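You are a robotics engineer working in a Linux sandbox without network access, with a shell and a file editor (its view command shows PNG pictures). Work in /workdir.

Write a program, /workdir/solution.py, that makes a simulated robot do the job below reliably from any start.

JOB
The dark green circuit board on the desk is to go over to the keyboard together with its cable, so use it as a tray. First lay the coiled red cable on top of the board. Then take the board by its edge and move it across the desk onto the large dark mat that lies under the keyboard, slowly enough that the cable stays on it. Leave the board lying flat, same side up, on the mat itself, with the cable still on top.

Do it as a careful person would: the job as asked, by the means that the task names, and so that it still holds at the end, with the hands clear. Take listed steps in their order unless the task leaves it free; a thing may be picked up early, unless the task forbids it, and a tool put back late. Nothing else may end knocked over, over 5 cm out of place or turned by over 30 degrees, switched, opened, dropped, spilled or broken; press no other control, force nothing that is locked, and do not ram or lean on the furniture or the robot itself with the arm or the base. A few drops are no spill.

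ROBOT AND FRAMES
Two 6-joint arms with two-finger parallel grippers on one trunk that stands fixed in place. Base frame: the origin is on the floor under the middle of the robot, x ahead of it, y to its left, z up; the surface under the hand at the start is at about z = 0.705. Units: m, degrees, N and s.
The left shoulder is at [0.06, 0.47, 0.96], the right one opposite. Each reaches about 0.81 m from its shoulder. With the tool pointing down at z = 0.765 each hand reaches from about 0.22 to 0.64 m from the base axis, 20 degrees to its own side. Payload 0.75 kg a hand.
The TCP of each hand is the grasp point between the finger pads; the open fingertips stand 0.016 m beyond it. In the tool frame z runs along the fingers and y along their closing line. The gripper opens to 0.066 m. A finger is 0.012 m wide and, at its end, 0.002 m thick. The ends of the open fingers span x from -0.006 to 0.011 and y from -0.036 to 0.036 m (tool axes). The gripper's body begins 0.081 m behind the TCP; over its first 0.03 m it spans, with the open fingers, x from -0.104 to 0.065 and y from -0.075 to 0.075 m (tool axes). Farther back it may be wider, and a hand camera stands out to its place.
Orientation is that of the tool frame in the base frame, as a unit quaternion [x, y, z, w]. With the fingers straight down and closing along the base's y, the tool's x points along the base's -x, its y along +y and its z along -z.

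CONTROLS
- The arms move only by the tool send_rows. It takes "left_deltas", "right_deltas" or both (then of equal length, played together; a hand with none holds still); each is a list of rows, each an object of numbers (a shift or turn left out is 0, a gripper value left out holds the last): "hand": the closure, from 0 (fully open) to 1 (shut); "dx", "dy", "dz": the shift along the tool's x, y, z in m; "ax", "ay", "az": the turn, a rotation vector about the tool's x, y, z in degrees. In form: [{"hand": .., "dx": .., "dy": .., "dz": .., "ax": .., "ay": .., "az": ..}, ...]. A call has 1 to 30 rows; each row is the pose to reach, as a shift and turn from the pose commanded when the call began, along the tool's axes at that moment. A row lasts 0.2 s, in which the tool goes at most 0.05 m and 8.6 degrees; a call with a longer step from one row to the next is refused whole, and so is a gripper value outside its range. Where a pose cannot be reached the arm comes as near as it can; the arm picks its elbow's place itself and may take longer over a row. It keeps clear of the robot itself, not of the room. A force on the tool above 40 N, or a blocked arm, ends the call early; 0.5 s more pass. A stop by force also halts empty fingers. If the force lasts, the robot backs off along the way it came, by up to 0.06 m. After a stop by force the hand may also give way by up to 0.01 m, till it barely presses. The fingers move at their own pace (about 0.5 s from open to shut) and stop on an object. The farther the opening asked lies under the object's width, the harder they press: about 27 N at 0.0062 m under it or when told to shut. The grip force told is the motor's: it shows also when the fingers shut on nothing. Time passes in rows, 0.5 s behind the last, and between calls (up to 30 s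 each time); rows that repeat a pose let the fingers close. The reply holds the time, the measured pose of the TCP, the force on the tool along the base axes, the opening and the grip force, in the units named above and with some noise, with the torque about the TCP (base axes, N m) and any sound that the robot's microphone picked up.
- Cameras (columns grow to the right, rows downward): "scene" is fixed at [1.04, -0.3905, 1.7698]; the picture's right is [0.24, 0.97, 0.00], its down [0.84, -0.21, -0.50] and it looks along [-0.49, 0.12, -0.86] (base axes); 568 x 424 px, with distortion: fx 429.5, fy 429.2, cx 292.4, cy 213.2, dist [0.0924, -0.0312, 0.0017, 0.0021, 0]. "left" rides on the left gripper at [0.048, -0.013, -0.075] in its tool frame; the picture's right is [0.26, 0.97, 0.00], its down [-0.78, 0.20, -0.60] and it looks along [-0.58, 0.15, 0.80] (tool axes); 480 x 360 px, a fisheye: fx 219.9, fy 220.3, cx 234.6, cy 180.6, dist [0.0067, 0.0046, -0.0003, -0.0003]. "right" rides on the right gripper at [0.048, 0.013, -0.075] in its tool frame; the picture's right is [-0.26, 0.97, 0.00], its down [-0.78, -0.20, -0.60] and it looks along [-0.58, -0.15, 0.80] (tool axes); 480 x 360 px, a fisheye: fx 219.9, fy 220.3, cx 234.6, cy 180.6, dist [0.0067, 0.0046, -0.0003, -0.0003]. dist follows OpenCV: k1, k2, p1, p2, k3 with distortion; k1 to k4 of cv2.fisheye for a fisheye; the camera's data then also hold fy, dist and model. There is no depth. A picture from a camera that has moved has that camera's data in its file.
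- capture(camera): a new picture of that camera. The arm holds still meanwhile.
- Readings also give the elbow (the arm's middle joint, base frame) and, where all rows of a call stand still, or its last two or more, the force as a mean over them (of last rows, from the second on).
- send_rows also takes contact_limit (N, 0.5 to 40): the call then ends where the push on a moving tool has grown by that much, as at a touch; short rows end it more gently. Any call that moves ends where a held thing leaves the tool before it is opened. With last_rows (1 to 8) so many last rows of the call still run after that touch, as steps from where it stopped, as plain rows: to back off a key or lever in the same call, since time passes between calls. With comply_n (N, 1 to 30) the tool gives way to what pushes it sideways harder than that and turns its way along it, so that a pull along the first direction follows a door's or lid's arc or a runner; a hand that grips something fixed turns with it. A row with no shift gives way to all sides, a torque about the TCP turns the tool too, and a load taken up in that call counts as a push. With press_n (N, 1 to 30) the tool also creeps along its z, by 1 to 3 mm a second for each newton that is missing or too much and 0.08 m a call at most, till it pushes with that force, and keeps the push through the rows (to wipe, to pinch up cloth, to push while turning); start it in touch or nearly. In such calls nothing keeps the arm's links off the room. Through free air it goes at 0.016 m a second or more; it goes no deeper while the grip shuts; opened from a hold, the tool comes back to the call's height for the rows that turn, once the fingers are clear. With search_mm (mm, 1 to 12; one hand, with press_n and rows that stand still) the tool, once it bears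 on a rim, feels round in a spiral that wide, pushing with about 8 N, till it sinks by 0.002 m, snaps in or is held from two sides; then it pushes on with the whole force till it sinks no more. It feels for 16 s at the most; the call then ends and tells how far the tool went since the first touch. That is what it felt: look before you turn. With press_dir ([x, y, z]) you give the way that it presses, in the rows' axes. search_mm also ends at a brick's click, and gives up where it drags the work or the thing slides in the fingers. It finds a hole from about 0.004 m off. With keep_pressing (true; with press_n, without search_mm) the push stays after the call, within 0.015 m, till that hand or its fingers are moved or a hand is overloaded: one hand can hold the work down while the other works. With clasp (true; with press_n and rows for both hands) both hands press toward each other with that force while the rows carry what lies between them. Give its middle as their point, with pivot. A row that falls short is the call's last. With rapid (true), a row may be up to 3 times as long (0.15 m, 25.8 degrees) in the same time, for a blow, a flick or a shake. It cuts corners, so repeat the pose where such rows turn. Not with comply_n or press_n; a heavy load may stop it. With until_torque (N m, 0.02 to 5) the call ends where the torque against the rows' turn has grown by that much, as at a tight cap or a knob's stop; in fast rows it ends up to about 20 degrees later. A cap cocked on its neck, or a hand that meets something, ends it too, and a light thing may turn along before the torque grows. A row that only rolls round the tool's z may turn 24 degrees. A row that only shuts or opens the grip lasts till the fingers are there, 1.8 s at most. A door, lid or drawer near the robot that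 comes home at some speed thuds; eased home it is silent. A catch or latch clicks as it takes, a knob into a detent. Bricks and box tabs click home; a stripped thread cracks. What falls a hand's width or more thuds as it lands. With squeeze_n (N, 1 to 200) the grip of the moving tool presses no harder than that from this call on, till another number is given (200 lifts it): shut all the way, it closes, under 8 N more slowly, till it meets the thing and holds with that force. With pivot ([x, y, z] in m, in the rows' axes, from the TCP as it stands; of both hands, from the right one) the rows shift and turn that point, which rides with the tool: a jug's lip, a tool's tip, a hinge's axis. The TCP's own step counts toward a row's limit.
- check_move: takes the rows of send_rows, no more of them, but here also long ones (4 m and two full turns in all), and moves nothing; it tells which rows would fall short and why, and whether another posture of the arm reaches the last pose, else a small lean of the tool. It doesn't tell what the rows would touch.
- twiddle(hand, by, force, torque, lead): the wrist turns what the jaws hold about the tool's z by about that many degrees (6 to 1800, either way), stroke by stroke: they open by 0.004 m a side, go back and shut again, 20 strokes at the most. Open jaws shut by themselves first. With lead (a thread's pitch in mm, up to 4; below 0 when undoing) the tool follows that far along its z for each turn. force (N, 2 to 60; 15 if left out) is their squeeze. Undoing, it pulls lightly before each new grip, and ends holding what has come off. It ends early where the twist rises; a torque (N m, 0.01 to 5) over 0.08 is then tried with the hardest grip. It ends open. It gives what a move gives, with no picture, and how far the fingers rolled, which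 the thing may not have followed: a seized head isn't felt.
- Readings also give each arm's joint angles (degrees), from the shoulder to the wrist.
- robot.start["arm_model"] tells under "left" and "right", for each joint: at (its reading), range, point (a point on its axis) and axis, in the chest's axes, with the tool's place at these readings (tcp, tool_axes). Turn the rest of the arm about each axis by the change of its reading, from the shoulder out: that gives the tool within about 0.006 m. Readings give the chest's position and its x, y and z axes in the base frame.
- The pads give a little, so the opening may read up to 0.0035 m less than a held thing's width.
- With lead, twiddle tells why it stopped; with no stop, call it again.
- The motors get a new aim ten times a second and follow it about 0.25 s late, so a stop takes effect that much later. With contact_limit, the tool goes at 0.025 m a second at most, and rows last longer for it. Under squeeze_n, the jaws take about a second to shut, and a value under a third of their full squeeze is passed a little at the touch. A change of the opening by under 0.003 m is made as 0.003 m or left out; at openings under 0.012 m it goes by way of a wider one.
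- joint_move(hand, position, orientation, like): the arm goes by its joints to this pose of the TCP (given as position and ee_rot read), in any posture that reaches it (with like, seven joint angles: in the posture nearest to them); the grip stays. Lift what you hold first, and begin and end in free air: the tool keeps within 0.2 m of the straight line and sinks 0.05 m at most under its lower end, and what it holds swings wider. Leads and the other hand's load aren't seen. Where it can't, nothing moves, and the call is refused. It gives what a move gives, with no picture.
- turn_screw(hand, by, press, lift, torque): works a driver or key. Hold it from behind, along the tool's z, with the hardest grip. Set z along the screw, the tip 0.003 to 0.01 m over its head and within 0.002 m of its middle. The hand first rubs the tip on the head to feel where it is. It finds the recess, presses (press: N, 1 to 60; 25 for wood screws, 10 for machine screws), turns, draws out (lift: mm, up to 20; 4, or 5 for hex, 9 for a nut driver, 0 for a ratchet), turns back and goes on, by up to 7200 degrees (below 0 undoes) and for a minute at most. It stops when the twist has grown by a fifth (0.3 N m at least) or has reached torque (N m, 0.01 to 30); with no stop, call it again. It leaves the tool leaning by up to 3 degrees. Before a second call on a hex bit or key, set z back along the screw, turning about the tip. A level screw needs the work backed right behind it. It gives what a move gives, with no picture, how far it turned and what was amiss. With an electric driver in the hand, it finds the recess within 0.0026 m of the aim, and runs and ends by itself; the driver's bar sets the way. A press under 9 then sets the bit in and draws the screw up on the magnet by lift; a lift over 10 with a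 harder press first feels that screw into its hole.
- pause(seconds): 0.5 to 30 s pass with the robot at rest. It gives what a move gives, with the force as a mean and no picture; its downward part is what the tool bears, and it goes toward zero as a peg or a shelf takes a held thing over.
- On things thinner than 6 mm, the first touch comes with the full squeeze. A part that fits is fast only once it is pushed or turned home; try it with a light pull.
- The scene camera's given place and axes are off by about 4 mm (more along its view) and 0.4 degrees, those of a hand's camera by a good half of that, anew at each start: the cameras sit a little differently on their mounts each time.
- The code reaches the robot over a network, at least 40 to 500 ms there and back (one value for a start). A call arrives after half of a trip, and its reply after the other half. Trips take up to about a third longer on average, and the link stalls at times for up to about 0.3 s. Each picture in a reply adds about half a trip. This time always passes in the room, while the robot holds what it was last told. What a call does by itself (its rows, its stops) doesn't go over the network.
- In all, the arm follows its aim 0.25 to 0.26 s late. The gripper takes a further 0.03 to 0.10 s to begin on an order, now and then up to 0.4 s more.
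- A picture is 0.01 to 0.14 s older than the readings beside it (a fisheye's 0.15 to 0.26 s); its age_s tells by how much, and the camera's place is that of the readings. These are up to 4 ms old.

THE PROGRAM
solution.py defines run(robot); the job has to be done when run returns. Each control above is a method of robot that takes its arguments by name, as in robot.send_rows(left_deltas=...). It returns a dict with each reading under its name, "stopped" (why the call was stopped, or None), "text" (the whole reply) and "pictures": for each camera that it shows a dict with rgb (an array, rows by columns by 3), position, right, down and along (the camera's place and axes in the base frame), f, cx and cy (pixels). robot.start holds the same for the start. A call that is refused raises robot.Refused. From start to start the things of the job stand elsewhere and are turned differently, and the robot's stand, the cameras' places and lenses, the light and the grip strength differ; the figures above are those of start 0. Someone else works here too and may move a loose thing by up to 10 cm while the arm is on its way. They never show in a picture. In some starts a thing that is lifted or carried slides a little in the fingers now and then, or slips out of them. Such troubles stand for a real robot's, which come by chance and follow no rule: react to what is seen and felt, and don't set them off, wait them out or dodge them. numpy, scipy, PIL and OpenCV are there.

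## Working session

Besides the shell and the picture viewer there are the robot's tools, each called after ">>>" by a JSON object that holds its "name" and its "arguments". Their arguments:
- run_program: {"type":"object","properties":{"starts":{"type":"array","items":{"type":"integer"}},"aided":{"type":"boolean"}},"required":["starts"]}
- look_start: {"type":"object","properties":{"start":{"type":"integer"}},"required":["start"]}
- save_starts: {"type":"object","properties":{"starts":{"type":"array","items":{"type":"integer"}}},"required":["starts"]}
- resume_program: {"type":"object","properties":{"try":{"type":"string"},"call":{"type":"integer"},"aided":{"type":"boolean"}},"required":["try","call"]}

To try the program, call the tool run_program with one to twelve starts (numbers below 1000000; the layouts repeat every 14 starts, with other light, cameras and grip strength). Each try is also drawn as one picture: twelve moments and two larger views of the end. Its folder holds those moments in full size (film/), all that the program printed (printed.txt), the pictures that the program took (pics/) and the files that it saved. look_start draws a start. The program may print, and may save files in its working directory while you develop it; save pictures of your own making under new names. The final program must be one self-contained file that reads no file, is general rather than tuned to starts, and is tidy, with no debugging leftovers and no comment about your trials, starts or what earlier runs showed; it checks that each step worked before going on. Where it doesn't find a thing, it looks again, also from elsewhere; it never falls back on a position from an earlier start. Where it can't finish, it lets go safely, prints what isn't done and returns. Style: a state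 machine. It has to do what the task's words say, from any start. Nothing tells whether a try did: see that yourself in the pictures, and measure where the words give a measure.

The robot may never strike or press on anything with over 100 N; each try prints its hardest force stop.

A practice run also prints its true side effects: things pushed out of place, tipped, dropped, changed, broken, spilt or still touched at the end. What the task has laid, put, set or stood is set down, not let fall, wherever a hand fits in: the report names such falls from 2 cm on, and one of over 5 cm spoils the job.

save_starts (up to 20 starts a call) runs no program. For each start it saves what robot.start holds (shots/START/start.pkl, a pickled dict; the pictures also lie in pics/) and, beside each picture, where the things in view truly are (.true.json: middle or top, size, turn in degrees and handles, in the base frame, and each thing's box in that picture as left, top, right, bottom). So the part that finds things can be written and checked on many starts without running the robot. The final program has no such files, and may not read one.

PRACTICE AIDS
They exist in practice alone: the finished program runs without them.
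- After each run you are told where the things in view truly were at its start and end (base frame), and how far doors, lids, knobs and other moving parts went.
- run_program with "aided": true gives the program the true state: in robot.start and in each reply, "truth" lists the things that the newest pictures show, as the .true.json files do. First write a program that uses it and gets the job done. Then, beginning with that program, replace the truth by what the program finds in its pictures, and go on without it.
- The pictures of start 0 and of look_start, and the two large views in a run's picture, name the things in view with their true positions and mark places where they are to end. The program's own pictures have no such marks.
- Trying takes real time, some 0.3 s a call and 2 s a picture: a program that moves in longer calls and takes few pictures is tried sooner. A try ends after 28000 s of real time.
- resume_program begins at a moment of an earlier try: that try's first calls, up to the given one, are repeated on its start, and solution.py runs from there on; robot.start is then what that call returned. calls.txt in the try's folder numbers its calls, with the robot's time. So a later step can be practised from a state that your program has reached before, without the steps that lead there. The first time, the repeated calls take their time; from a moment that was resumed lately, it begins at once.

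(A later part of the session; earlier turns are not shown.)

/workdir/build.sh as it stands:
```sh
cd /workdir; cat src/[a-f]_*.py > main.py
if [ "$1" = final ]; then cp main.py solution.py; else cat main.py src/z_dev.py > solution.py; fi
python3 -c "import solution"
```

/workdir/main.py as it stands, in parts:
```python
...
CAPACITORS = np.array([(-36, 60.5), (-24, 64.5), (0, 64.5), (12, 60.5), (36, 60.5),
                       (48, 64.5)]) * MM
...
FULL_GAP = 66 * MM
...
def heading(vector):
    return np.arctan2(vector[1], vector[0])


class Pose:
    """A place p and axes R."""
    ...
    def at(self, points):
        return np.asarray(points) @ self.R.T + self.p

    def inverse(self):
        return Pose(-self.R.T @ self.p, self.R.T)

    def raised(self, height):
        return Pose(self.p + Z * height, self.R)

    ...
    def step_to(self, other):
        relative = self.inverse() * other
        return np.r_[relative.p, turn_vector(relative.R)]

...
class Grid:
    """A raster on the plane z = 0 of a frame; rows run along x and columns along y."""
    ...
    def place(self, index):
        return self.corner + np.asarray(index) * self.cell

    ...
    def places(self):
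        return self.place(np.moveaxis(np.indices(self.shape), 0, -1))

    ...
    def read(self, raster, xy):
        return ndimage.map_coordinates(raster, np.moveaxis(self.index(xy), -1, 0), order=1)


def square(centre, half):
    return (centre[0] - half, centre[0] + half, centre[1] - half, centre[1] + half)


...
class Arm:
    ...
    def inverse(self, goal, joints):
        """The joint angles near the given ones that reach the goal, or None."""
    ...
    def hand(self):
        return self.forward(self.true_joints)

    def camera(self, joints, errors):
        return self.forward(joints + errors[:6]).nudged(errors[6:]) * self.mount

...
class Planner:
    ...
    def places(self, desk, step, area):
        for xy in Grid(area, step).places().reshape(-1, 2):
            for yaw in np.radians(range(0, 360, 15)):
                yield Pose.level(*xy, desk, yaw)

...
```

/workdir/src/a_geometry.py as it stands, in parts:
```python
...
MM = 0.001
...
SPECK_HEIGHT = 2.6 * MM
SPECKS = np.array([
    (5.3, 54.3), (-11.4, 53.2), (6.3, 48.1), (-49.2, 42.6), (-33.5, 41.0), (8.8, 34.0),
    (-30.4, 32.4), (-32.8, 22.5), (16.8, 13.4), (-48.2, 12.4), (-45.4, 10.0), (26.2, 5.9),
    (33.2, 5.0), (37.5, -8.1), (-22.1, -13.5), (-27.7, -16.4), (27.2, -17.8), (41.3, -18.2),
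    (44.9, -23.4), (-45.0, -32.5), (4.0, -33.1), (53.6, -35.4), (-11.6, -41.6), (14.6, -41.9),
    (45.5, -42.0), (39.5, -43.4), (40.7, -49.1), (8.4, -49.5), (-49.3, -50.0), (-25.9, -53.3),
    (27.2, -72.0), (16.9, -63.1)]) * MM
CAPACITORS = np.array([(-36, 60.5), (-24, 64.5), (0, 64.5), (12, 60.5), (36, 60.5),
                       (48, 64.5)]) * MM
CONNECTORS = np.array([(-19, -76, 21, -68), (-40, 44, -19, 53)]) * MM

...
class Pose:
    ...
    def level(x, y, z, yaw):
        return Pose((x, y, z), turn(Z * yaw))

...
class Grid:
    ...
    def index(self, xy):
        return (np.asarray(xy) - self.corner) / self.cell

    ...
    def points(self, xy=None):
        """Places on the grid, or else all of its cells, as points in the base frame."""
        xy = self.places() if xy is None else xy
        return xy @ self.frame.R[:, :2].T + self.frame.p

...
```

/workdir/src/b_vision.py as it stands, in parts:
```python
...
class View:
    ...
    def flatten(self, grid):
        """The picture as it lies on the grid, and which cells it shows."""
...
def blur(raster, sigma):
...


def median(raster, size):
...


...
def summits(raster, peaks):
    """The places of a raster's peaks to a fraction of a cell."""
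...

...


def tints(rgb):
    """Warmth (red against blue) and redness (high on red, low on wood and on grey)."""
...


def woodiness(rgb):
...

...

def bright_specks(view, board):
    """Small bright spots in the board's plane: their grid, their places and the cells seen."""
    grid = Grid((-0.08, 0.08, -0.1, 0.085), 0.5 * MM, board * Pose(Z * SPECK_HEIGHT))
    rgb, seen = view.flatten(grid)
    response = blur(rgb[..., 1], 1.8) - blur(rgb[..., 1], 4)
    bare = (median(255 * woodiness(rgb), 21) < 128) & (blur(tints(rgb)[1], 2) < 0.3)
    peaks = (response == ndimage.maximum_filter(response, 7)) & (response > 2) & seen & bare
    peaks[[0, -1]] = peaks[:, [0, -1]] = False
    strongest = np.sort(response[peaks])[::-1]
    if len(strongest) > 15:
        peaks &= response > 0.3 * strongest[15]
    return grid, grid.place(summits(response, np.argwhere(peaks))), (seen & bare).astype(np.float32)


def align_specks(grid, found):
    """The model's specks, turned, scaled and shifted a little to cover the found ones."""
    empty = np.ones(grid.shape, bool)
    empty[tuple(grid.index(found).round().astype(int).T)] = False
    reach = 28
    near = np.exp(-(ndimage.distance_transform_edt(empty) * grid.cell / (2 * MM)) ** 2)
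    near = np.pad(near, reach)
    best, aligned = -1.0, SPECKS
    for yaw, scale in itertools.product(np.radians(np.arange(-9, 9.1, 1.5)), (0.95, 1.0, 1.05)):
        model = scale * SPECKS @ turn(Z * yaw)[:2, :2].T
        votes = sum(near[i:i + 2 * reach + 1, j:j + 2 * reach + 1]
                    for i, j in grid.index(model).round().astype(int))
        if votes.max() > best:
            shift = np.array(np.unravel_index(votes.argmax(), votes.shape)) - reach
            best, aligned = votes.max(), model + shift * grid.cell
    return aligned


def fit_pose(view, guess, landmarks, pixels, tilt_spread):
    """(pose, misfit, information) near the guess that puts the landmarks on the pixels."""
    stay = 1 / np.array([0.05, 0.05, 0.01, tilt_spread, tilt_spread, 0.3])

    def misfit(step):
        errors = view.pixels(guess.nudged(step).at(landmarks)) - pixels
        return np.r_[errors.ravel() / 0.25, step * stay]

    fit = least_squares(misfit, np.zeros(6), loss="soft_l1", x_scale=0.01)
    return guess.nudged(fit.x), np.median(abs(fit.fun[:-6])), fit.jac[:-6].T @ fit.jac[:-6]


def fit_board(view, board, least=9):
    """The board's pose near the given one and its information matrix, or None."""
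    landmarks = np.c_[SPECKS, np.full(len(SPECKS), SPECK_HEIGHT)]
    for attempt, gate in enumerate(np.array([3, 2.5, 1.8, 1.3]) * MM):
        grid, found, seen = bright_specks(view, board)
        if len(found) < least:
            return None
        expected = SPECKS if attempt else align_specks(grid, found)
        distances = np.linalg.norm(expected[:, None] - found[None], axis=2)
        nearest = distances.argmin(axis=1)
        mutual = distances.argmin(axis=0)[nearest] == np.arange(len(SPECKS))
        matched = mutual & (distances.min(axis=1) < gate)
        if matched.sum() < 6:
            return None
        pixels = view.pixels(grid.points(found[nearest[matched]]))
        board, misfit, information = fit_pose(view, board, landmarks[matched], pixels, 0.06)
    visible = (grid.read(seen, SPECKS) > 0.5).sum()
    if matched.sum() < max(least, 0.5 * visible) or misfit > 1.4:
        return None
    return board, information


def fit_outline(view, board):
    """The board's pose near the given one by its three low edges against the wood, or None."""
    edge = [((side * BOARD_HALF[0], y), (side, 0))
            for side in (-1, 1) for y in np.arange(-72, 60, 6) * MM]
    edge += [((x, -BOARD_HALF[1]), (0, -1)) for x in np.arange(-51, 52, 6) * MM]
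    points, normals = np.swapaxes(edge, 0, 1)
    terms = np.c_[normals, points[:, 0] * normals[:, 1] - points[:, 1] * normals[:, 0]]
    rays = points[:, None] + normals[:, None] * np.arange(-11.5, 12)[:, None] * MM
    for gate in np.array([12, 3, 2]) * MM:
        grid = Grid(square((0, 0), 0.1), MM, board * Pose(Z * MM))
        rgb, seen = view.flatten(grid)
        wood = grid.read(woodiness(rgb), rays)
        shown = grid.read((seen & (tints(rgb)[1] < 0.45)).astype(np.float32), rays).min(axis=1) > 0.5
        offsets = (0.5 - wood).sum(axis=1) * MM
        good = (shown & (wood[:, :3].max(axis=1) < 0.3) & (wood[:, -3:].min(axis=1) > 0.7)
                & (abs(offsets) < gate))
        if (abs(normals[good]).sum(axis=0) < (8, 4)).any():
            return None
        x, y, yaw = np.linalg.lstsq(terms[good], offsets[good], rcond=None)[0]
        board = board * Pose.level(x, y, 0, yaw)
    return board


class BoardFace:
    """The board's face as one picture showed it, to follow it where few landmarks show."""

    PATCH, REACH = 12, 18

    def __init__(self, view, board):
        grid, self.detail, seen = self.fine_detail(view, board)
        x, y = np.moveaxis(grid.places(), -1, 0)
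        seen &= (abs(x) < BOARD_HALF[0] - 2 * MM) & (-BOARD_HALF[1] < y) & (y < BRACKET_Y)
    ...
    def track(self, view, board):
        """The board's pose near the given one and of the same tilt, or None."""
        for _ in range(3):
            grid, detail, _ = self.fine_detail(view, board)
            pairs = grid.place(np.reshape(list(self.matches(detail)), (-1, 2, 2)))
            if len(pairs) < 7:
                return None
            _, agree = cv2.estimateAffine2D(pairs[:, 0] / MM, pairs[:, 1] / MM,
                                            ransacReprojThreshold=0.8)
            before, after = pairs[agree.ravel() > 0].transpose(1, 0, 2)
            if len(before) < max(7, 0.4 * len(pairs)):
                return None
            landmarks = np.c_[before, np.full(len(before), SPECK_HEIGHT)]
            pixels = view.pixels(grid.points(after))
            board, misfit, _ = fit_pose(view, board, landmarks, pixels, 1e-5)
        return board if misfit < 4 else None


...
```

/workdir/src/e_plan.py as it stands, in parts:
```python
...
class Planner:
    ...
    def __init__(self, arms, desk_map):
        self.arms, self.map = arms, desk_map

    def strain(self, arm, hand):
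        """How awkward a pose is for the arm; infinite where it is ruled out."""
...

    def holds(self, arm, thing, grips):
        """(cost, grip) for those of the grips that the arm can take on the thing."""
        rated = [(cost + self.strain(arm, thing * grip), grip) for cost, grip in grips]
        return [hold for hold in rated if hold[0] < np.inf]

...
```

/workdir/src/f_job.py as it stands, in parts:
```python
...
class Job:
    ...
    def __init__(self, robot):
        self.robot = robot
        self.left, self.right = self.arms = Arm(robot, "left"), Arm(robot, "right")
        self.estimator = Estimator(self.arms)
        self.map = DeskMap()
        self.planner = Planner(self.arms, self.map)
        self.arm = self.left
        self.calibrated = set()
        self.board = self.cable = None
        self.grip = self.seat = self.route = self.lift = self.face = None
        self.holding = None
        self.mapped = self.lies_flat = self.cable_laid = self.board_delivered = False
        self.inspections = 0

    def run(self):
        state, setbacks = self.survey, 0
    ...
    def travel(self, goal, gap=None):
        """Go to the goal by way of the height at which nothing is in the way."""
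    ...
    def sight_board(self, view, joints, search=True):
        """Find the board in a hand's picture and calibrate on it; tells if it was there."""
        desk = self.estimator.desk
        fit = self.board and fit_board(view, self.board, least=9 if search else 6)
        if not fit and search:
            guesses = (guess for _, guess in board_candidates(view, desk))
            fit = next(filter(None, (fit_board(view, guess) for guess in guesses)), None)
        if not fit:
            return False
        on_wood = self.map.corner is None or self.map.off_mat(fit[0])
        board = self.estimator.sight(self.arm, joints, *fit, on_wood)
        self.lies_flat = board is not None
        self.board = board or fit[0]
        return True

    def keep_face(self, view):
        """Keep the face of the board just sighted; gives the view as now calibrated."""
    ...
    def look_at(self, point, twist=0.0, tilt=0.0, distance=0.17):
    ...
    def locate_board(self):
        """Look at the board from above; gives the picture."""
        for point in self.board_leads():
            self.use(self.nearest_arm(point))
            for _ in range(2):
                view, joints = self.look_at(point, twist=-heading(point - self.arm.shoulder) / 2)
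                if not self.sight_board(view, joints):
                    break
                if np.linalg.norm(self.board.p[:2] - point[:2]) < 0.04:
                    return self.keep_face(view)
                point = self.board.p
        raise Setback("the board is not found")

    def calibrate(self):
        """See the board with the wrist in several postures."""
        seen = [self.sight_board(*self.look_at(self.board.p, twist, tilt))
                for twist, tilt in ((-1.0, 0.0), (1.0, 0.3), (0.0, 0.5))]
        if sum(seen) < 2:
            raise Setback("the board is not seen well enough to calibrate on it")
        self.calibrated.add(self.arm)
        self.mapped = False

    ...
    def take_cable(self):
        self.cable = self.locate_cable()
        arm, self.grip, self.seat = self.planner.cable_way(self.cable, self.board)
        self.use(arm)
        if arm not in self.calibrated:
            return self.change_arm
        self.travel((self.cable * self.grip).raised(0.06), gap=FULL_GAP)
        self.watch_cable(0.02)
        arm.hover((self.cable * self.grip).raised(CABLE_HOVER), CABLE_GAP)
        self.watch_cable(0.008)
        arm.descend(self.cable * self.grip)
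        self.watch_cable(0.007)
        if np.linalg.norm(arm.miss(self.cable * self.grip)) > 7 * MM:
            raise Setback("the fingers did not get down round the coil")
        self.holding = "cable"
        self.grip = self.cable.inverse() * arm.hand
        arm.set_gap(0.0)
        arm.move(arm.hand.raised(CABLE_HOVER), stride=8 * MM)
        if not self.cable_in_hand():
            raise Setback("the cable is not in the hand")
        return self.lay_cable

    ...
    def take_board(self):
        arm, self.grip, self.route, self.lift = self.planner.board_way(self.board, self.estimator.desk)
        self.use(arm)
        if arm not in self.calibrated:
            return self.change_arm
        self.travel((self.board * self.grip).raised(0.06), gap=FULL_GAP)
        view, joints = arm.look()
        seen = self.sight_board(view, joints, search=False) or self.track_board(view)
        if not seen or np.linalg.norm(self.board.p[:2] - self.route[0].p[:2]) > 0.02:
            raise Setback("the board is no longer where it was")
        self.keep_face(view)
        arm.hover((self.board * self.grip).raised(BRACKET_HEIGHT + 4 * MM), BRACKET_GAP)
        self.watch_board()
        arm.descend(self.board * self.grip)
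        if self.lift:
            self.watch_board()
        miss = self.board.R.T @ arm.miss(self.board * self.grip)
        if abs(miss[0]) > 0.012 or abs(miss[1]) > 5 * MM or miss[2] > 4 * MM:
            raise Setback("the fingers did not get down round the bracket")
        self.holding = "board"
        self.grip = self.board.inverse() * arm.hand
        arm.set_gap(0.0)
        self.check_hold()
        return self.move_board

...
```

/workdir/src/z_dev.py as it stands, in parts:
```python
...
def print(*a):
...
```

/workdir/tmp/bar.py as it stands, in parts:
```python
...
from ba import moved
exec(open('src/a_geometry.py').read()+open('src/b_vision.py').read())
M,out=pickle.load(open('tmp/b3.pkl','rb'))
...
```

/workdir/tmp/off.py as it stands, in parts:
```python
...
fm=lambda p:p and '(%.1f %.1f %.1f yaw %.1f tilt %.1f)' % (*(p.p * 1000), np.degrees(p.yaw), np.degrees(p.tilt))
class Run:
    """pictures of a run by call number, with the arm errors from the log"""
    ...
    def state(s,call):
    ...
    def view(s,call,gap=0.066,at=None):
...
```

View /workdir/tmp/a1.png

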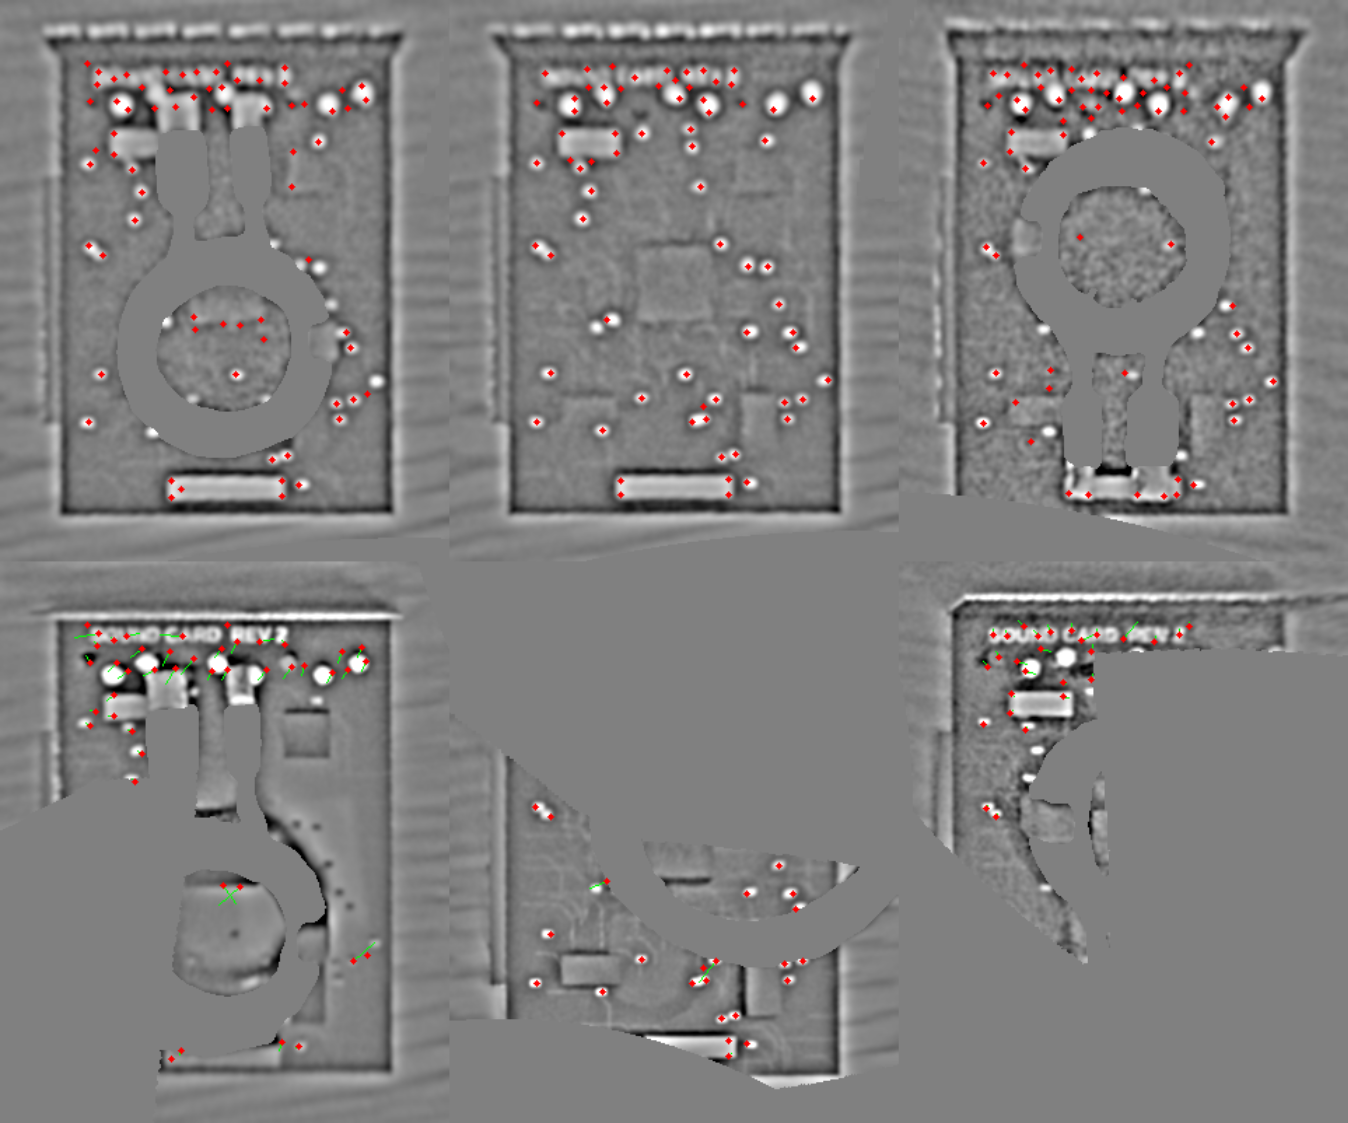

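```bash
cd /workdir && cat > tmp/a5.py <<'E'
exec(open('/workdir/tmp/off.py').read())
obs=[]
for name in sorted(os.listdir('runs'))[6:]:
    if not os.path.exists(f'runs/{name}/log.txt'): continue
    r=Run(name)
    for l in r.log:
        m=re.match(r'\s+(\d+) board (\[\d+, [\d.]+\] )?True True',l)
        if m and int(m[1]) in r.pics:
            c=int(m[1]);b=r.state(c)[0];v=r.view(c)
            f=fit_board(v,b,18)
            if f: obs.append((v,f[0]))
print(len(obs))
import pickle
T=np.r_[np.c_[CAPACITORS,np.full(6,.010)],[[.037,.052,.0026],[.031,-.063,.0026]]]
for it in range(3):
  for k in range(len(T)):
    A=[];B=[];P=[]
    for v,b in obs:
        g=Grid(square(T[k],.012),.00025,b*Pose(Z*T[k,2]))
        rgb,seen=v.flatten(g)
        if not seen.all() or (tints(rgb)[1]>.3).mean()>.02: continue
        s=(3.6,8) if k>5 else (7,16)
        rs=blur(rgb[...,1],s[0])-blur(rgb[...,1],s[1])
        d=np.linalg.norm(g.places()-T[k,:2],axis=2)
        p=np.unravel_index(np.where(d<.005,rs,-9).argmax(),rs.shape)
        if rs[p]<3: continue
        q=np.r_[g.place(summits(rs,np.array([p]))[0]),T[k,2]]
        cam=b.inverse().at(v.camera.p);sl=(cam-q)[:2]/(cam-q)[2]
        A+=[[1,0,-sl[0]],[0,1,-sl[1]]];B+=list(q[:2]-sl*q[2])
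    A=np.array(A);B=np.array(B)
    x=least_squares(lambda x:(A@x-B)*1000,T[k],loss='soft_l1',f_scale=.3).x
    T[k]=x
    if it==2: print(k,x*1000,len(B)//2,np.percentile(abs(A@x-B)*1000,[50,90]))
E
python3 tmp/a5.py
```

```text
94
0 [-36.14  61.12   7.72] 91 [0.19 0.45]
1 [-24.02  65.01   8.06] 91 [0.22 0.73]
2 [ 0.1  65.04  7.76] 84 [0.21 0.69]
3 [12.19 60.99  7.68] 70 [0.24 0.58]
4 [36.18 61.01  7.66] 91 [0.22 0.65]
5 [48.31 65.07  7.61] 82 [0.21 0.63]
6 [33.3  50.32  2.63] 63 [0.13 0.33]
7 [ 36.73 -63.5   -8.1 ] 16 [1.71 4.32]
```

```bash
cd /workdir && python3 - <<'E'
import re
p='src/b_vision.py'
s=open(p).read()
i=s.index('def fit_outline');j=s.index('class BoardFace')
s=s[:i]+s[j:]
s=s.replace('''def align_specks(grid, found):
    """The model's specks, turned, scaled and shifted a little to cover the found ones."""''','''def align_specks(grid, expected, found):
    """The expected specks, turned, scaled and shifted a little to cover the found ones."""''')
s=s.replace("    reach = 28\n","    reach, margin = 28, 80\n")
s=s.replace('''    near = np.pad(near, reach)
    best, aligned = -1.0, SPECKS
''','''    near = np.pad(near, reach + margin)
    best, aligned = -1.0, expected
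''')
s=s.replace("model = scale * SPECKS @","model = scale * expected @")
s=s.replace("for i, j in grid.index(model).round().astype(int))","for i, j in grid.index(model).round().astype(int) + margin)")
i=s.index('def fit_board');j=s.index('class BoardFace')
s=s[:i]+'''def fit_board(view, board, exact=False):
    """The board's pose near the given one and its information matrix, or None.

    An exact guess is not searched round, so that a few landmarks are enough to confirm it.
    """
    for attempt, gate in enumerate(np.array([3, 2.5, 1.8, 1.3]) * MM):
        grid, found, seen = bright_specks(view, board)
        if len(found) < 7:
            return None
        rays = LANDMARKS - board.inverse().at(view.camera.p)
        slopes = (rays[:, :2] / rays[:, 2:]).clip(-3, 3)
        expected = LANDMARKS[:, :2] + slopes * (SPECK_HEIGHT - LANDMARKS[:, 2:])
        if not (attempt or exact):
            expected = align_specks(grid, expected, found)
        distances = np.linalg.norm(expected[:, None] - found[None], axis=2)
        nearest = distances.argmin(axis=1)
        mutual = distances.argmin(axis=0)[nearest] == np.arange(len(LANDMARKS))
        matched = mutual & (distances.min(axis=1) < gate)
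        if matched.sum() < 7:
            return None
        pixels = view.pixels(grid.points(found[nearest[matched]]))
        board, misfit, information = fit_pose(view, board, LANDMARKS[matched], pixels, 0.06)
    visible = (grid.read(seen, expected) > 0.5).sum()
    needed = max(7, 0.3 * visible) if exact else max(9, 0.5 * visible)
    return (board, information) if matched.sum() >= needed and misfit < 1.4 else None


'''+s[j:]
open(p,'w').write(s)
p='src/a_geometry.py'
s=open(p).read()
s=s.replace('''    (27.2, -72.0), (16.9, -63.1)]) * MM
CAPACITORS = np.array([(-36, 60.5), (-24, 64.5), (0, 64.5), (12, 60.5), (36, 60.5),
                       (48, 64.5)]) * MM
''','''    (27.2, -72.0), (16.9, -63.1), (33.3, 50.3)]) * MM
CAPACITOR_HEIGHT = 7.7 * MM
CAPACITORS = np.array([(-36.1, 61), (-24, 65), (0.1, 65), (12.2, 61), (36.2, 61), (48.3, 65)]) * MM
LANDMARKS = np.array([(*spot, SPECK_HEIGHT) for spot in SPECKS]
                     + [(*spot, CAPACITOR_HEIGHT) for spot in CAPACITORS])
''')
open(p,'w').write(s)
E
sh build.sh; cat > tmp/a2.py <<'E'
exec(open('/workdir/tmp/off.py').read())
from multiprocessing import Pool
_f=fit_pose
def fit_pose(*a):
    r=_f(*a);L[:]=[len(a[2]),float(round(r[1],2))];return r
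L=[]
def job(name):
    out=[]
    if not os.path.exists(f'runs/{name}/log.txt'): return out
    r=Run(name);gap=66;n=0;done=set()
    for l in r.log:
        m=re.search(r'gap ([\d.]+)$',l)
        if m: gap=float(m[1])
        m=re.match(r'\s+(\d+) (watch|board) .*?(True|False)',l)
        if m and int(m[1]) in r.pics and m[1] not in done:
            c=int(m[1]);done.add(m[1])
            try: b=r.state(c)[0]
            except: continue
            v=r.view(c,gap/1000 if m[2]=='watch' else .066)
            if v.camera.p[2]>0.89: continue
            L[:]=[];f=fit_board(v,b);l1=list(L);L[:]=[];e=fit_board(v,b,True);l2=list(L)
            k=[0,0]
            for j in range(8):
                rng=np.random.default_rng(j+c);a=rng.uniform(0,6.28);d=rng.uniform(.02,.1)
                bb=Pose.level(b.p[0]+d*np.cos(a),b.p[1]+d*np.sin(a),b.p[2],b.yaw+rng.uniform(-.2,.2))
                for q in (0,1):
                    ff=fit_board(v,bb,q)
                    if ff and np.linalg.norm(ff[0].p-b.p)>.008: k[q]+=1
            out.append(' '.join(map(str,(name,c,m[2],m[3],'h%.0f'%(v.camera.p[2]*1000-705),bool(f),l1,bool(e),l2,(f or e) and fm(b.inverse()*(f or e)[0]),k if any(k) else ''))))
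            n+=1
            if n>6: break
    return out
with Pool(os.cpu_count()) as p:
    for o in p.map(job,sorted(os.listdir('runs'))[6:]): print('\n'.join(o))
E
nproc; time python3 tmp/a2.py 2>&1 | cut -c1-140
```

```text
2
006_start11 41 board False h123 False [20, 2.05] False [20, 2.05] None 
006_start11 55 board True h168 True [16, 0.94] True [16, 0.94] (0.3 -0.2 1.9 yaw 0.6 tilt 3.6) 
006_start11 96 board True h138 True [25, 1.22] True [25, 1.21] (-0.4 0.5 0.1 yaw -0.0 tilt 1.8) 
006_start3 28 board False h123 True [16, 0.83] True [16, 1.01] (-0.7 0.5 0.8 yaw -0.1 tilt 1.2) 
006_start3 43 board True h149 True [26, 1.06] True [26, 1.06] (-0.8 1.0 0.6 yaw 0.1 tilt 0.2) 
006_start3 68 board True h151 True [24, 0.55] True [24, 0.56] (-0.9 0.6 -0.3 yaw 0.1 tilt 0.3) 
006_start3 91 board True h151 True [28, 1.06] True [28, 1.06] (-0.6 1.5 0.7 yaw 0.2 tilt 0.3) 
006_start5 32 board True h104 True [18, 0.53] True [18, 0.53] (-0.1 -0.8 0.0 yaw 0.0 tilt 0.5) 
006_start6 30 board True h117 True [17, 0.55] True [17, 0.55] (0.1 -0.3 0.8 yaw 0.1 tilt 1.2) 
006_start6 44 board True h150 True [22, 0.8] True [22, 0.8] (-0.2 -0.7 -0.3 yaw -0.1 tilt 0.7) 
006_start6 83 board True h146 False [21, 1.65] False [21, 1.65] None 

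008_start1 27 watch True h118 True [13, 1.29] True [13, 1.32] (2.4 0.9 3.3 yaw -0.8 tilt 2.8) 
008_start1 35 board True h155 False [23, 1.44] False [23, 1.44] None 
008_start1 37 watch True h119 True [15, 0.88] True [15, 0.88] (0.3 1.2 2.7 yaw -0.9 tilt 1.7) 
008_start1 39 watch True h97 True [14, 0.9] True [14, 1.05] (-0.0 1.7 2.7 yaw -0.9 tilt 1.5) 
008_start1 74 board True h158 False [17, 1.41] False [17, 1.41] None 
008_start1 76 watch True h120 True [10, 0.86] True [10, 0.47] (-0.5 0.9 2.1 yaw 0.5 tilt 1.4) 
008_start1 78 watch True h98 True [11, 0.63] True [11, 0.63] (-0.4 -0.3 -0.2 yaw 0.0 tilt 0.8) 
008_start2 29 watch True h123 True [18, 0.39] True [18, 0.39] (-0.1 -0.3 -0.2 yaw 0.1 tilt 0.6) 
008_start2 37 board True h135 True [21, 0.96] True [21, 0.96] (-0.2 0.3 0.1 yaw -0.5 tilt 0.8) 
008_start2 39 watch True h98 True [16, 0.64] True [16, 0.64] (-0.5 -0.4 -0.2 yaw -0.5 tilt 1.0) 
008_start2 42 watch True h78 True [14, 0.91] True [14, 0.91] (-0.5 -0.8 -0.4 yaw -0.4 tilt 0.7) 
008_start5 36 watch True h114 False [7, 0.34] True [7, 0.34] (-0.0 -1.4 -0.1 yaw -0.1 tilt 0.4) 
008_start5 44 board False h127 True [10, 1.3] True [10, 1.32] (0.8 -2.5 -2.7 yaw -1.2 tilt 1.5) 
008_start5 49 board False h128 True [11, 1.04] True [10, 1.02] (0.8 -1.7 -2.1 yaw -0.6 tilt 0.7) 
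008_start5 54 board False h126 True [11, 0.91] True [11, 0.91] (0.8 -1.4 -0.9 yaw -0.8 tilt 0.7) 
008_start5 59 board False h128 True [12, 1.1] True [12, 1.1] (1.2 -1.8 -1.7 yaw -0.9 tilt 0.8) 
008_start5 64 board False h130 True [9, 0.69] True [9, 0.69] (-0.7 -0.7 -1.5 yaw -0.8 tilt 2.2) 
008_start5 69 board False h130 True [9, 0.52] True [9, 0.52] (-0.7 -0.1 -0.0 yaw 0.1 tilt 1.3) 
009_start4 39 watch True h120 True [11, 1.13] True [11, 1.13] (0.7 0.8 2.3 yaw 0.2 tilt 5.2) 
009_start4 47 board True h147 True [25, 0.57] True [25, 0.57] (-0.0 -0.0 0.7 yaw -0.1 tilt 0.8) 
009_start4 49 watch True h108 True [17, 0.95] True [17, 0.91] (0.6 1.2 2.4 yaw -0.6 tilt 1.2) 
009_start4 52 watch True h87 True [14, 0.68] True [14, 0.67] (0.8 0.9 1.8 yaw -0.6 tilt 2.1) 
009_start4 90 board True h157 False [17, 1.81] False [17, 1.81] None 
009_start4 92 watch True h118 False [7, 0.5] True [7, 0.5] (0.0 -0.7 -1.0 yaw -0.1 tilt 2.6) 
009_start4 94 watch True h97 True [9, 1.08] True [9, 0.57] (-0.3 1.3 2.9 yaw 0.6 tilt 1.1) 
009_start5 29 watch True h105 True [19, 0.48] True [19, 0.48] (-0.9 -0.2 0.1 yaw -0.0 tilt 0.3) 
009_start5 37 board False h128 True [11, 0.83] True [11, 0.83] (0.1 -1.4 -1.8 yaw -0.7 tilt 1.0) 
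009_start5 42 board False h130 True [10, 0.7] True [10, 0.7] (-0.0 -0.6 -1.1 yaw -0.4 tilt 0.8) 
009_start5 47 board False h128 True [9, 1.16] True [9, 1.16] (-0.2 -1.1 -1.7 yaw -0.7 tilt 1.2) 
009_start5 52 board False h131 True [9, 0.65] True [9, 0.65] (-0.5 -0.4 0.8 yaw 0.1 tilt 0.9) 
009_start5 57 board False h131 False [8, 0.55] True [8, 0.55] (-1.6 -0.3 -1.5 yaw -0.1 tilt 3.8) 
009_start5 62 board False h130 True [10, 1.03] True [8, 0.24] (-0.4 -0.7 -0.7 yaw -0.7 tilt 1.0) 
010_start5 31 watch True h105 True [18, 0.43] True [18, 0.43] (-0.3 -0.7 0.3 yaw 0.0 tilt 0.4) 
010_start5 39 board True h128 False [10, 1.63] True [8, 0.38] (-1.0 -0.6 -0.8 yaw -0.4 tilt 1.0) 
010_start5 41 watch True h90 False [] False [] None 
010_start5 43 watch False h69 False [] False [] None 
010_start5 48 board True h131 False [8, 0.28] True [8, 0.28] (-0.8 0.1 0.7 yaw 0.0 tilt 0.4) 
010_start5 50 watch True h93 False [] False [] None 
010_start5 52 watch False h69 False [] False [] None 
010_start7 27 watch True h125 False [8, 0.2] True [8, 0.2] (0.7 -0.8 -0.8 yaw 0.1 tilt 1.0) 
010_start7 35 board True h134 True [29, 1.08] True [29, 1.04] (0.5 -0.1 -0.5 yaw -0.3 tilt 0.3) 
010_start7 37 watch True h96 True [19, 0.89] True [19, 0.88] (0.5 -1.1 -0.9 yaw -0.2 tilt 0.5) 
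010_start7 40 watch True h74 True [15, 0.71] True [15, 0.7] (0.7 -1.3 -1.1 yaw -0.3 tilt 0.4) 
011_start5 40 watch True h114 False [] False [] None 
011_start5 48 board True h129 True [10, 0.77] True [10, 0.77] (0.3 -0.9 -1.0 yaw -0.6 tilt 1.0) 
011_start5 50 watch True h91 False [] False [] None 
011_start5 66 board True h146 True [15, 0.53] True [15, 0.53] (-0.5 -0.5 -0.3 yaw 0.0 tilt 0.7) 
011_start5 68 watch True h109 True [12, 0.63] True [13, 0.8] (-0.6 -0.8 -0.1 yaw -0.1 tilt 0.8) 
011_start5 70 watch True h87 False [7, 1.83] False [] None 
011_start5 108 board True h149 True [21, 0.72] True [21, 0.72] (0.3 -0.2 0.2 yaw 0.1 tilt 1.3) 
011_start8 39 watch True h109 True [18, 0.34] True [18, 0.34] (-0.2 -0.4 0.4 yaw 0.1 tilt 0.3) 
011_start8 47 board False h155 False [13, 1.37] True [14, 1.3] (0.1 -0.6 0.6 yaw -0.0 tilt 0.2) 
011_start8 52 board False h156 False [11, 1.1] True [11, 1.11] (0.0 -1.5 -0.3 yaw 0.2 tilt 0.7) 
011_start8 57 board False h157 False [12, 0.65] True [12, 0.65] (0.3 -1.2 0.0 yaw -0.0 tilt 0.3) 
011_start8 62 board False h158 False [13, 1.1] True [13, 1.11] (0.2 -1.0 0.1 yaw -0.0 tilt 0.0) 
011_start8 67 board False h157 False [11, 0.87] True [11, 0.91] (0.3 -2.0 -1.5 yaw 0.2 tilt 0.4) 
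011_start8 72 board False h155 False [11, 0.79] True [11, 0.9] (0.3 -2.2 -1.6 yaw 0.2 tilt 0.6) 
real	0m35.329s
user	0m50.569s
sys	0m8.577s
```

```bash
cd /workdir && python3 - <<'E'
p='src/b_vision.py'
s=open(p).read()
s=s.replace('''    stay = 1 / np.array([0.05, 0.05, 0.01, tilt_spread, tilt_spread, 0.3])
''','''    stay = 1 / np.array([0.05, 0.05, 0.01, tilt_spread, tilt_spread, 0.3])
    spread = np.where(landmarks[:, 2:] > SPECK_HEIGHT, 1.0, 0.25)
''')
s=s.replace("return np.r_[errors.ravel() / 0.25, step * stay]","return np.r_[(errors / spread).ravel(), step * stay]")
open(p,'w').write(s)
E
sh build.sh; python3 tmp/a2.py 2>&1 | cut -c1-140 | awk '{print}' | sed 's/_start/_/; s/True/T/g; s/False/F/g' | paste - - | column -t -s$'\t' | cut -c1-230
```

```text
bash: column: command not found
```

```bash
cd /workdir && python3 tmp/a2.py 2>&1 | sed 's/_start/_/; s/True/T/g; s/False/F/g; s/ yaw / /; s/ tilt / /' > tmp/o.txt; grep -c . tmp/o.txt; grep -v '] T \[' tmp/o.txt; echo; grep -E '\[[0-9], [0-9]\]$' tmp/o.txt; echo; grep -E 'board' tmp/o.txt | awk 'NR%3==0'
```

```text
68

010_5 41 watch T h90 F [] F [] None 
010_5 43 watch F h69 F [] F [] None 
010_5 50 watch T h93 F [] F [] None 
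010_5 52 watch F h69 F [] F [] None 
011_5 40 watch T h114 F [] F [] None 
011_5 50 watch T h91 F [] F [] None 
011_5 70 watch T h87 F [7, 1.77] F [] None 
011_8 47 board F h155 F [10, 0.69] F [8, 0.34] None 
011_8 52 board F h156 F [9, 0.62] F [7, 0.46] None 
011_8 57 board F h157 F [7, 0.26] F [7, 0.25] None 
011_8 62 board F h158 F [7, 0.18] F [7, 0.17] None 
011_8 67 board F h157 F [8, 1.05] F [7, 0.38] None 
011_8 72 board F h155 F [7, 0.27] F [7, 0.33] None 


006_11 96 board T h138 T [21, 0.53] T [21, 0.53] (-0.2 0.2 -0.1 -0.0 1.6) 
006_3 68 board T h151 T [22, 0.39] T [22, 0.39] (-0.8 0.6 -0.2 -0.0 0.5) 
006_6 30 board T h117 T [17, 0.59] T [17, 0.59] (-0.0 -0.3 0.8 0.1 0.5) 
008_1 35 board T h155 T [20, 0.4] T [20, 0.4] (0.4 0.4 1.2 -0.8 0.3) 
008_5 44 board F h127 F [8, 0.5] T [8, 0.51] (-0.4 -1.3 -1.3 -0.4 1.5) 
008_5 59 board F h128 F [8, 0.52] T [8, 0.52] (-0.3 -0.8 -0.8 -0.3 2.0) 
009_4 47 board T h147 T [23, 0.59] T [23, 0.59] (-0.0 0.0 0.8 -0.0 0.2) 
009_5 42 board F h130 F [8, 0.42] T [8, 0.42] (-0.4 -0.3 -0.8 -0.1 0.9) 
009_5 57 board F h131 F [8, 0.31] T [8, 0.31] (-1.2 -0.6 -1.8 -0.2 3.5) 
010_5 48 board T h131 F [8, 0.3] T [8, 0.3] (-0.7 0.1 0.7 0.1 0.4) 
011_5 66 board T h146 T [15, 0.52] T [15, 0.52] (-0.7 -0.3 0.2 0.0 0.3) 
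011_8 52 board F h156 F [9, 0.62] F [7, 0.46] None 
011_8 67 board F h157 F [8, 1.05] F [7, 0.38] None 
```

```bash
cd /workdir && python3 - <<'E'
p='src/b_vision.py'
s=open(p).read()
i=s.index('def bright_specks');j=s.index('def align_specks')
s=s[:i]+'''def bright_spots(light, allowed, size):
    """The cells of the bright spots of about that size."""
    response = blur(light, size) - blur(light, 2.2 * size)
    peaks = (response == ndimage.maximum_filter(response, 7)) & (response > 2) & allowed
    peaks[[0, -1]] = peaks[:, [0, -1]] = False
    strongest = np.sort(response[peaks])[::-1]
    if len(strongest) > 15:
        peaks &= response > 0.3 * strongest[15]
    return summits(response, np.argwhere(peaks))


'''+s[j:]
s=s.replace("1.0, 0.25)","0.5, 0.25)")
i=s.index('    for attempt, gate in enumerate');j=s.index('class BoardFace')
s=s[:i]+'''    is_speck = np.arange(len(LANDMARKS)) < len(SPECKS)
    for attempt, gate in enumerate(np.array([3, 2.5, 1.8, 1.3]) * MM):
        grid = Grid((-0.08, 0.08, -0.1, 0.085), 0.5 * MM, board * Pose(Z * SPECK_HEIGHT))
        rgb, seen = view.flatten(grid)
        seen &= (median(255 * woodiness(rgb), 21) < 128) & (blur(tints(rgb)[1], 2) < 0.3)
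        specks, discs = (bright_spots(rgb[..., 1], seen, size) for size in (1.8, 3.6))
        if len(specks) < 7:
            return None
        found = grid.place(np.r_[specks, discs])
        rays = LANDMARKS - board.inverse().at(view.camera.p)
        slopes = (rays[:, :2] / rays[:, 2:]).clip(-3, 3)
        expected = LANDMARKS[:, :2] + slopes * (SPECK_HEIGHT - LANDMARKS[:, 2:])
        if not (attempt or exact):
            expected = align_specks(grid, expected, found[:len(specks)])
        distances = np.linalg.norm(expected[:, None] - found[None], axis=2)
        distances[is_speck, len(specks):] = distances[~is_speck, :len(specks)] = np.inf
        nearest = distances.argmin(axis=1)
        mutual = distances.argmin(axis=0)[nearest] == np.arange(len(LANDMARKS))
        matched = mutual & (distances.min(axis=1) < gate)
        if matched.sum() < 7:
            return None
        pixels = view.pixels(grid.points(found[nearest[matched]]))
        board, misfit, information = fit_pose(view, board, LANDMARKS[matched], pixels, 0.06)
    visible = (grid.read(seen.astype(np.float32), expected) > 0.5).sum()
    needed = max(7, 0.3 * visible) if exact else max(9, 0.5 * visible)
    return (board, information) if matched.sum() >= needed and misfit < 1.4 else None


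'''+s[j:]
open(p,'w').write(s)
E
sh build.sh; python3 tmp/a2.py 2>&1 | sed 's/_start/_/; s/True/T/g; s/False/F/g; s/ yaw / /; s/ tilt / /' > tmp/o.txt; grep -c . tmp/o.txt; grep -v '] T \[' tmp/o.txt; echo; grep -E '\[[0-9], [0-9]\]$' tmp/o.txt; echo; grep -E 'board' tmp/o.txt | awk 'NR%3==0'; grep 011_8 tmp/o.txt
```

```text
68

010_5 41 watch T h90 F [] F [] None 
010_5 43 watch F h69 F [] F [] None 
010_5 50 watch T h93 F [] F [] None 
010_5 52 watch F h69 F [] F [] None 
011_5 40 watch T h114 F [] F [] None 
011_5 50 watch T h91 F [] F [] None 
011_5 70 watch T h87 F [7, 0.98] F [] None 


006_11 96 board T h138 T [26, 0.48] T [26, 0.48] (-0.2 0.3 0.0 -0.0 1.6) 
006_3 68 board T h151 T [28, 0.49] T [28, 0.49] (-0.8 0.7 -0.1 0.0 0.4) 
006_6 30 board T h117 T [19, 0.56] T [19, 0.56] (-0.0 -0.3 0.9 0.1 0.4) 
008_1 35 board T h155 T [23, 0.33] T [23, 0.33] (0.3 0.3 1.1 -0.7 0.3) 
008_5 44 board F h127 T [12, 0.52] T [12, 0.52] (-0.1 -1.5 -1.1 -0.5 0.4) 
008_5 59 board F h128 T [12, 0.56] T [12, 0.56] (0.1 -1.0 -0.5 -0.5 0.4) 
009_4 47 board T h147 T [25, 0.5] T [25, 0.5] (-0.0 0.0 0.9 -0.0 0.0) 
009_5 42 board F h130 T [11, 0.7] T [11, 0.7] (-0.2 -0.5 -0.9 -0.4 0.7) 
009_5 57 board F h131 T [9, 0.43] T [9, 0.43] (-1.1 -0.7 -1.9 -0.3 3.3) 
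010_5 48 board T h131 T [11, 0.84] T [11, 0.84] (-1.2 -0.2 0.2 -0.4 1.1) 
011_5 66 board T h146 T [21, 0.6] T [21, 0.6] (-0.6 -0.5 -0.2 0.0 0.5) 
011_8 52 board F h156 F [13, 0.8] T [13, 0.87] (0.2 0.2 1.6 0.1 1.1) 
011_8 67 board F h157 F [13, 0.92] T [13, 0.86] (0.4 -0.1 0.5 0.1 0.8) 
011_8 39 watch T h109 T [18, 0.34] T [18, 0.34] (-0.2 -0.4 0.4 0.1 0.3) 
011_8 47 board F h155 F [13, 0.66] T [14, 0.69] (0.1 0.5 1.6 0.2 0.9) 
011_8 52 board F h156 F [13, 0.8] T [13, 0.87] (0.2 0.2 1.6 0.1 1.1) 
011_8 57 board F h157 F [13, 0.81] T [13, 0.81] (0.3 0.2 1.4 0.1 0.7) 
011_8 62 board F h158 F [13, 0.86] T [13, 0.85] (0.3 0.4 1.5 0.1 0.6) 
011_8 67 board F h157 F [13, 0.92] T [13, 0.86] (0.4 -0.1 0.5 0.1 0.8) 
011_8 72 board F h155 F [13, 0.88] T [13, 0.88] (0.4 -0.4 0.7 0.1 0.5) 
```

```bash
cd /workdir && python3 - <<'E'
p='src/f_job.py'
s=open(p).read()
def rep(a,b):
    global s
    assert s.count(a)==1,a
    s=s.replace(a,b)
rep('''        fit = self.board and fit_board(view, self.board, least=9 if search else 6)
''','''        fit = self.board and fit_board(view, self.board)
        if not fit and self.estimator.board_known:
            fit = fit_board(view, self.board, exact=True)
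''')
rep('''            for _ in range(2):
                view, joints = self.look_at(point, twist=-heading(point - self.arm.shoulder) / 2)
                if not self.sight_board(view, joints):
                    break
                if np.linalg.norm(self.board.p[:2] - point[:2]) < 0.04:
                    return self.keep_face(view)
                point = self.board.p
''','''            for _ in range(3):
                twist, tilt = self.glances[0]
                twist -= heading(point - self.arm.shoulder) / 2
                view, joints = self.look_at(point, twist, tilt)
                if not self.sight_board(view, joints):
                    self.glances.append(self.glances.pop(0))
                elif np.linalg.norm(self.board.p[:2] - point[:2]) < 0.04:
                    return self.keep_face(view)
                else:
                    point = self.board.p
''')
rep('''        """Look at the board from above; gives the picture."""''','''        """Look at the board from above, from another side where that fails; gives the view."""''')
rep('''        seen = [self.sight_board(*self.look_at(self.board.p, twist, tilt))
                for twist, tilt in ((-1.0, 0.0), (1.0, 0.3), (0.0, 0.5))]
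        if sum(seen) < 2:
''','''        seen = 0
        for twist, tilt in ((-1, 0), (1, 0.3), (0, 0.5), (1, 0), (-1, 0.4), (0.5, 0.6)):
            seen += self.sight_board(*self.look_at(self.board.p, twist, tilt))
            if seen == 3:
                break
        if seen < 2:
''')
rep('''        self.inspections = 0
''','''        self.inspections = 0
        self.glances = [(0.0, 0.0), (0.9, 0.35), (-0.9, 0.2), (0.0, 0.5)]
''')
rep('''        self.travel((self.cable * self.grip).raised(0.06), gap=FULL_GAP)
''','''        self.planner.tried.append(self.cable * self.grip)
        self.travel((self.cable * self.grip).raised(0.06), gap=FULL_GAP)
''')
rep('''        self.travel((self.board * self.grip).raised(0.06), gap=FULL_GAP)
''','''        self.planner.tried.append(self.board * self.grip)
        self.travel((self.board * self.grip).raised(0.06), gap=FULL_GAP)
''')
open(p,'w').write(s)
p='src/e_plan.py'
s=open(p).read()
rep('''        self.arms, self.map = arms, desk_map
''','''        self.arms, self.map = arms, desk_map
        self.tried = []
''')
rep('''    def holds(self, arm, thing, grips):
        """(cost, grip) for those of the grips that the arm can take on the thing."""
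        rated = [(cost + self.strain(arm, thing * grip), grip) for cost, grip in grips]
''','''    def staleness(self, hand):
        """A cost for being like grips that were tried here before and got nowhere."""
        steps = np.reshape([hand.step_to(other) for other in self.tried], (-1, 6))
        return 2 * np.exp(-((steps / np.repeat([0.03, 0.7], 3)) ** 2).sum(axis=1)).sum()

    def holds(self, arm, thing, grips):
        """(cost, grip) for those of the grips that the arm can take on the thing."""
        rated = [(cost + self.strain(arm, thing * grip) + self.staleness(thing * grip), grip)
                 for cost, grip in grips]
''')
open(p,'w').write(s)
E
sh build.sh
```

```text
(no output)
```

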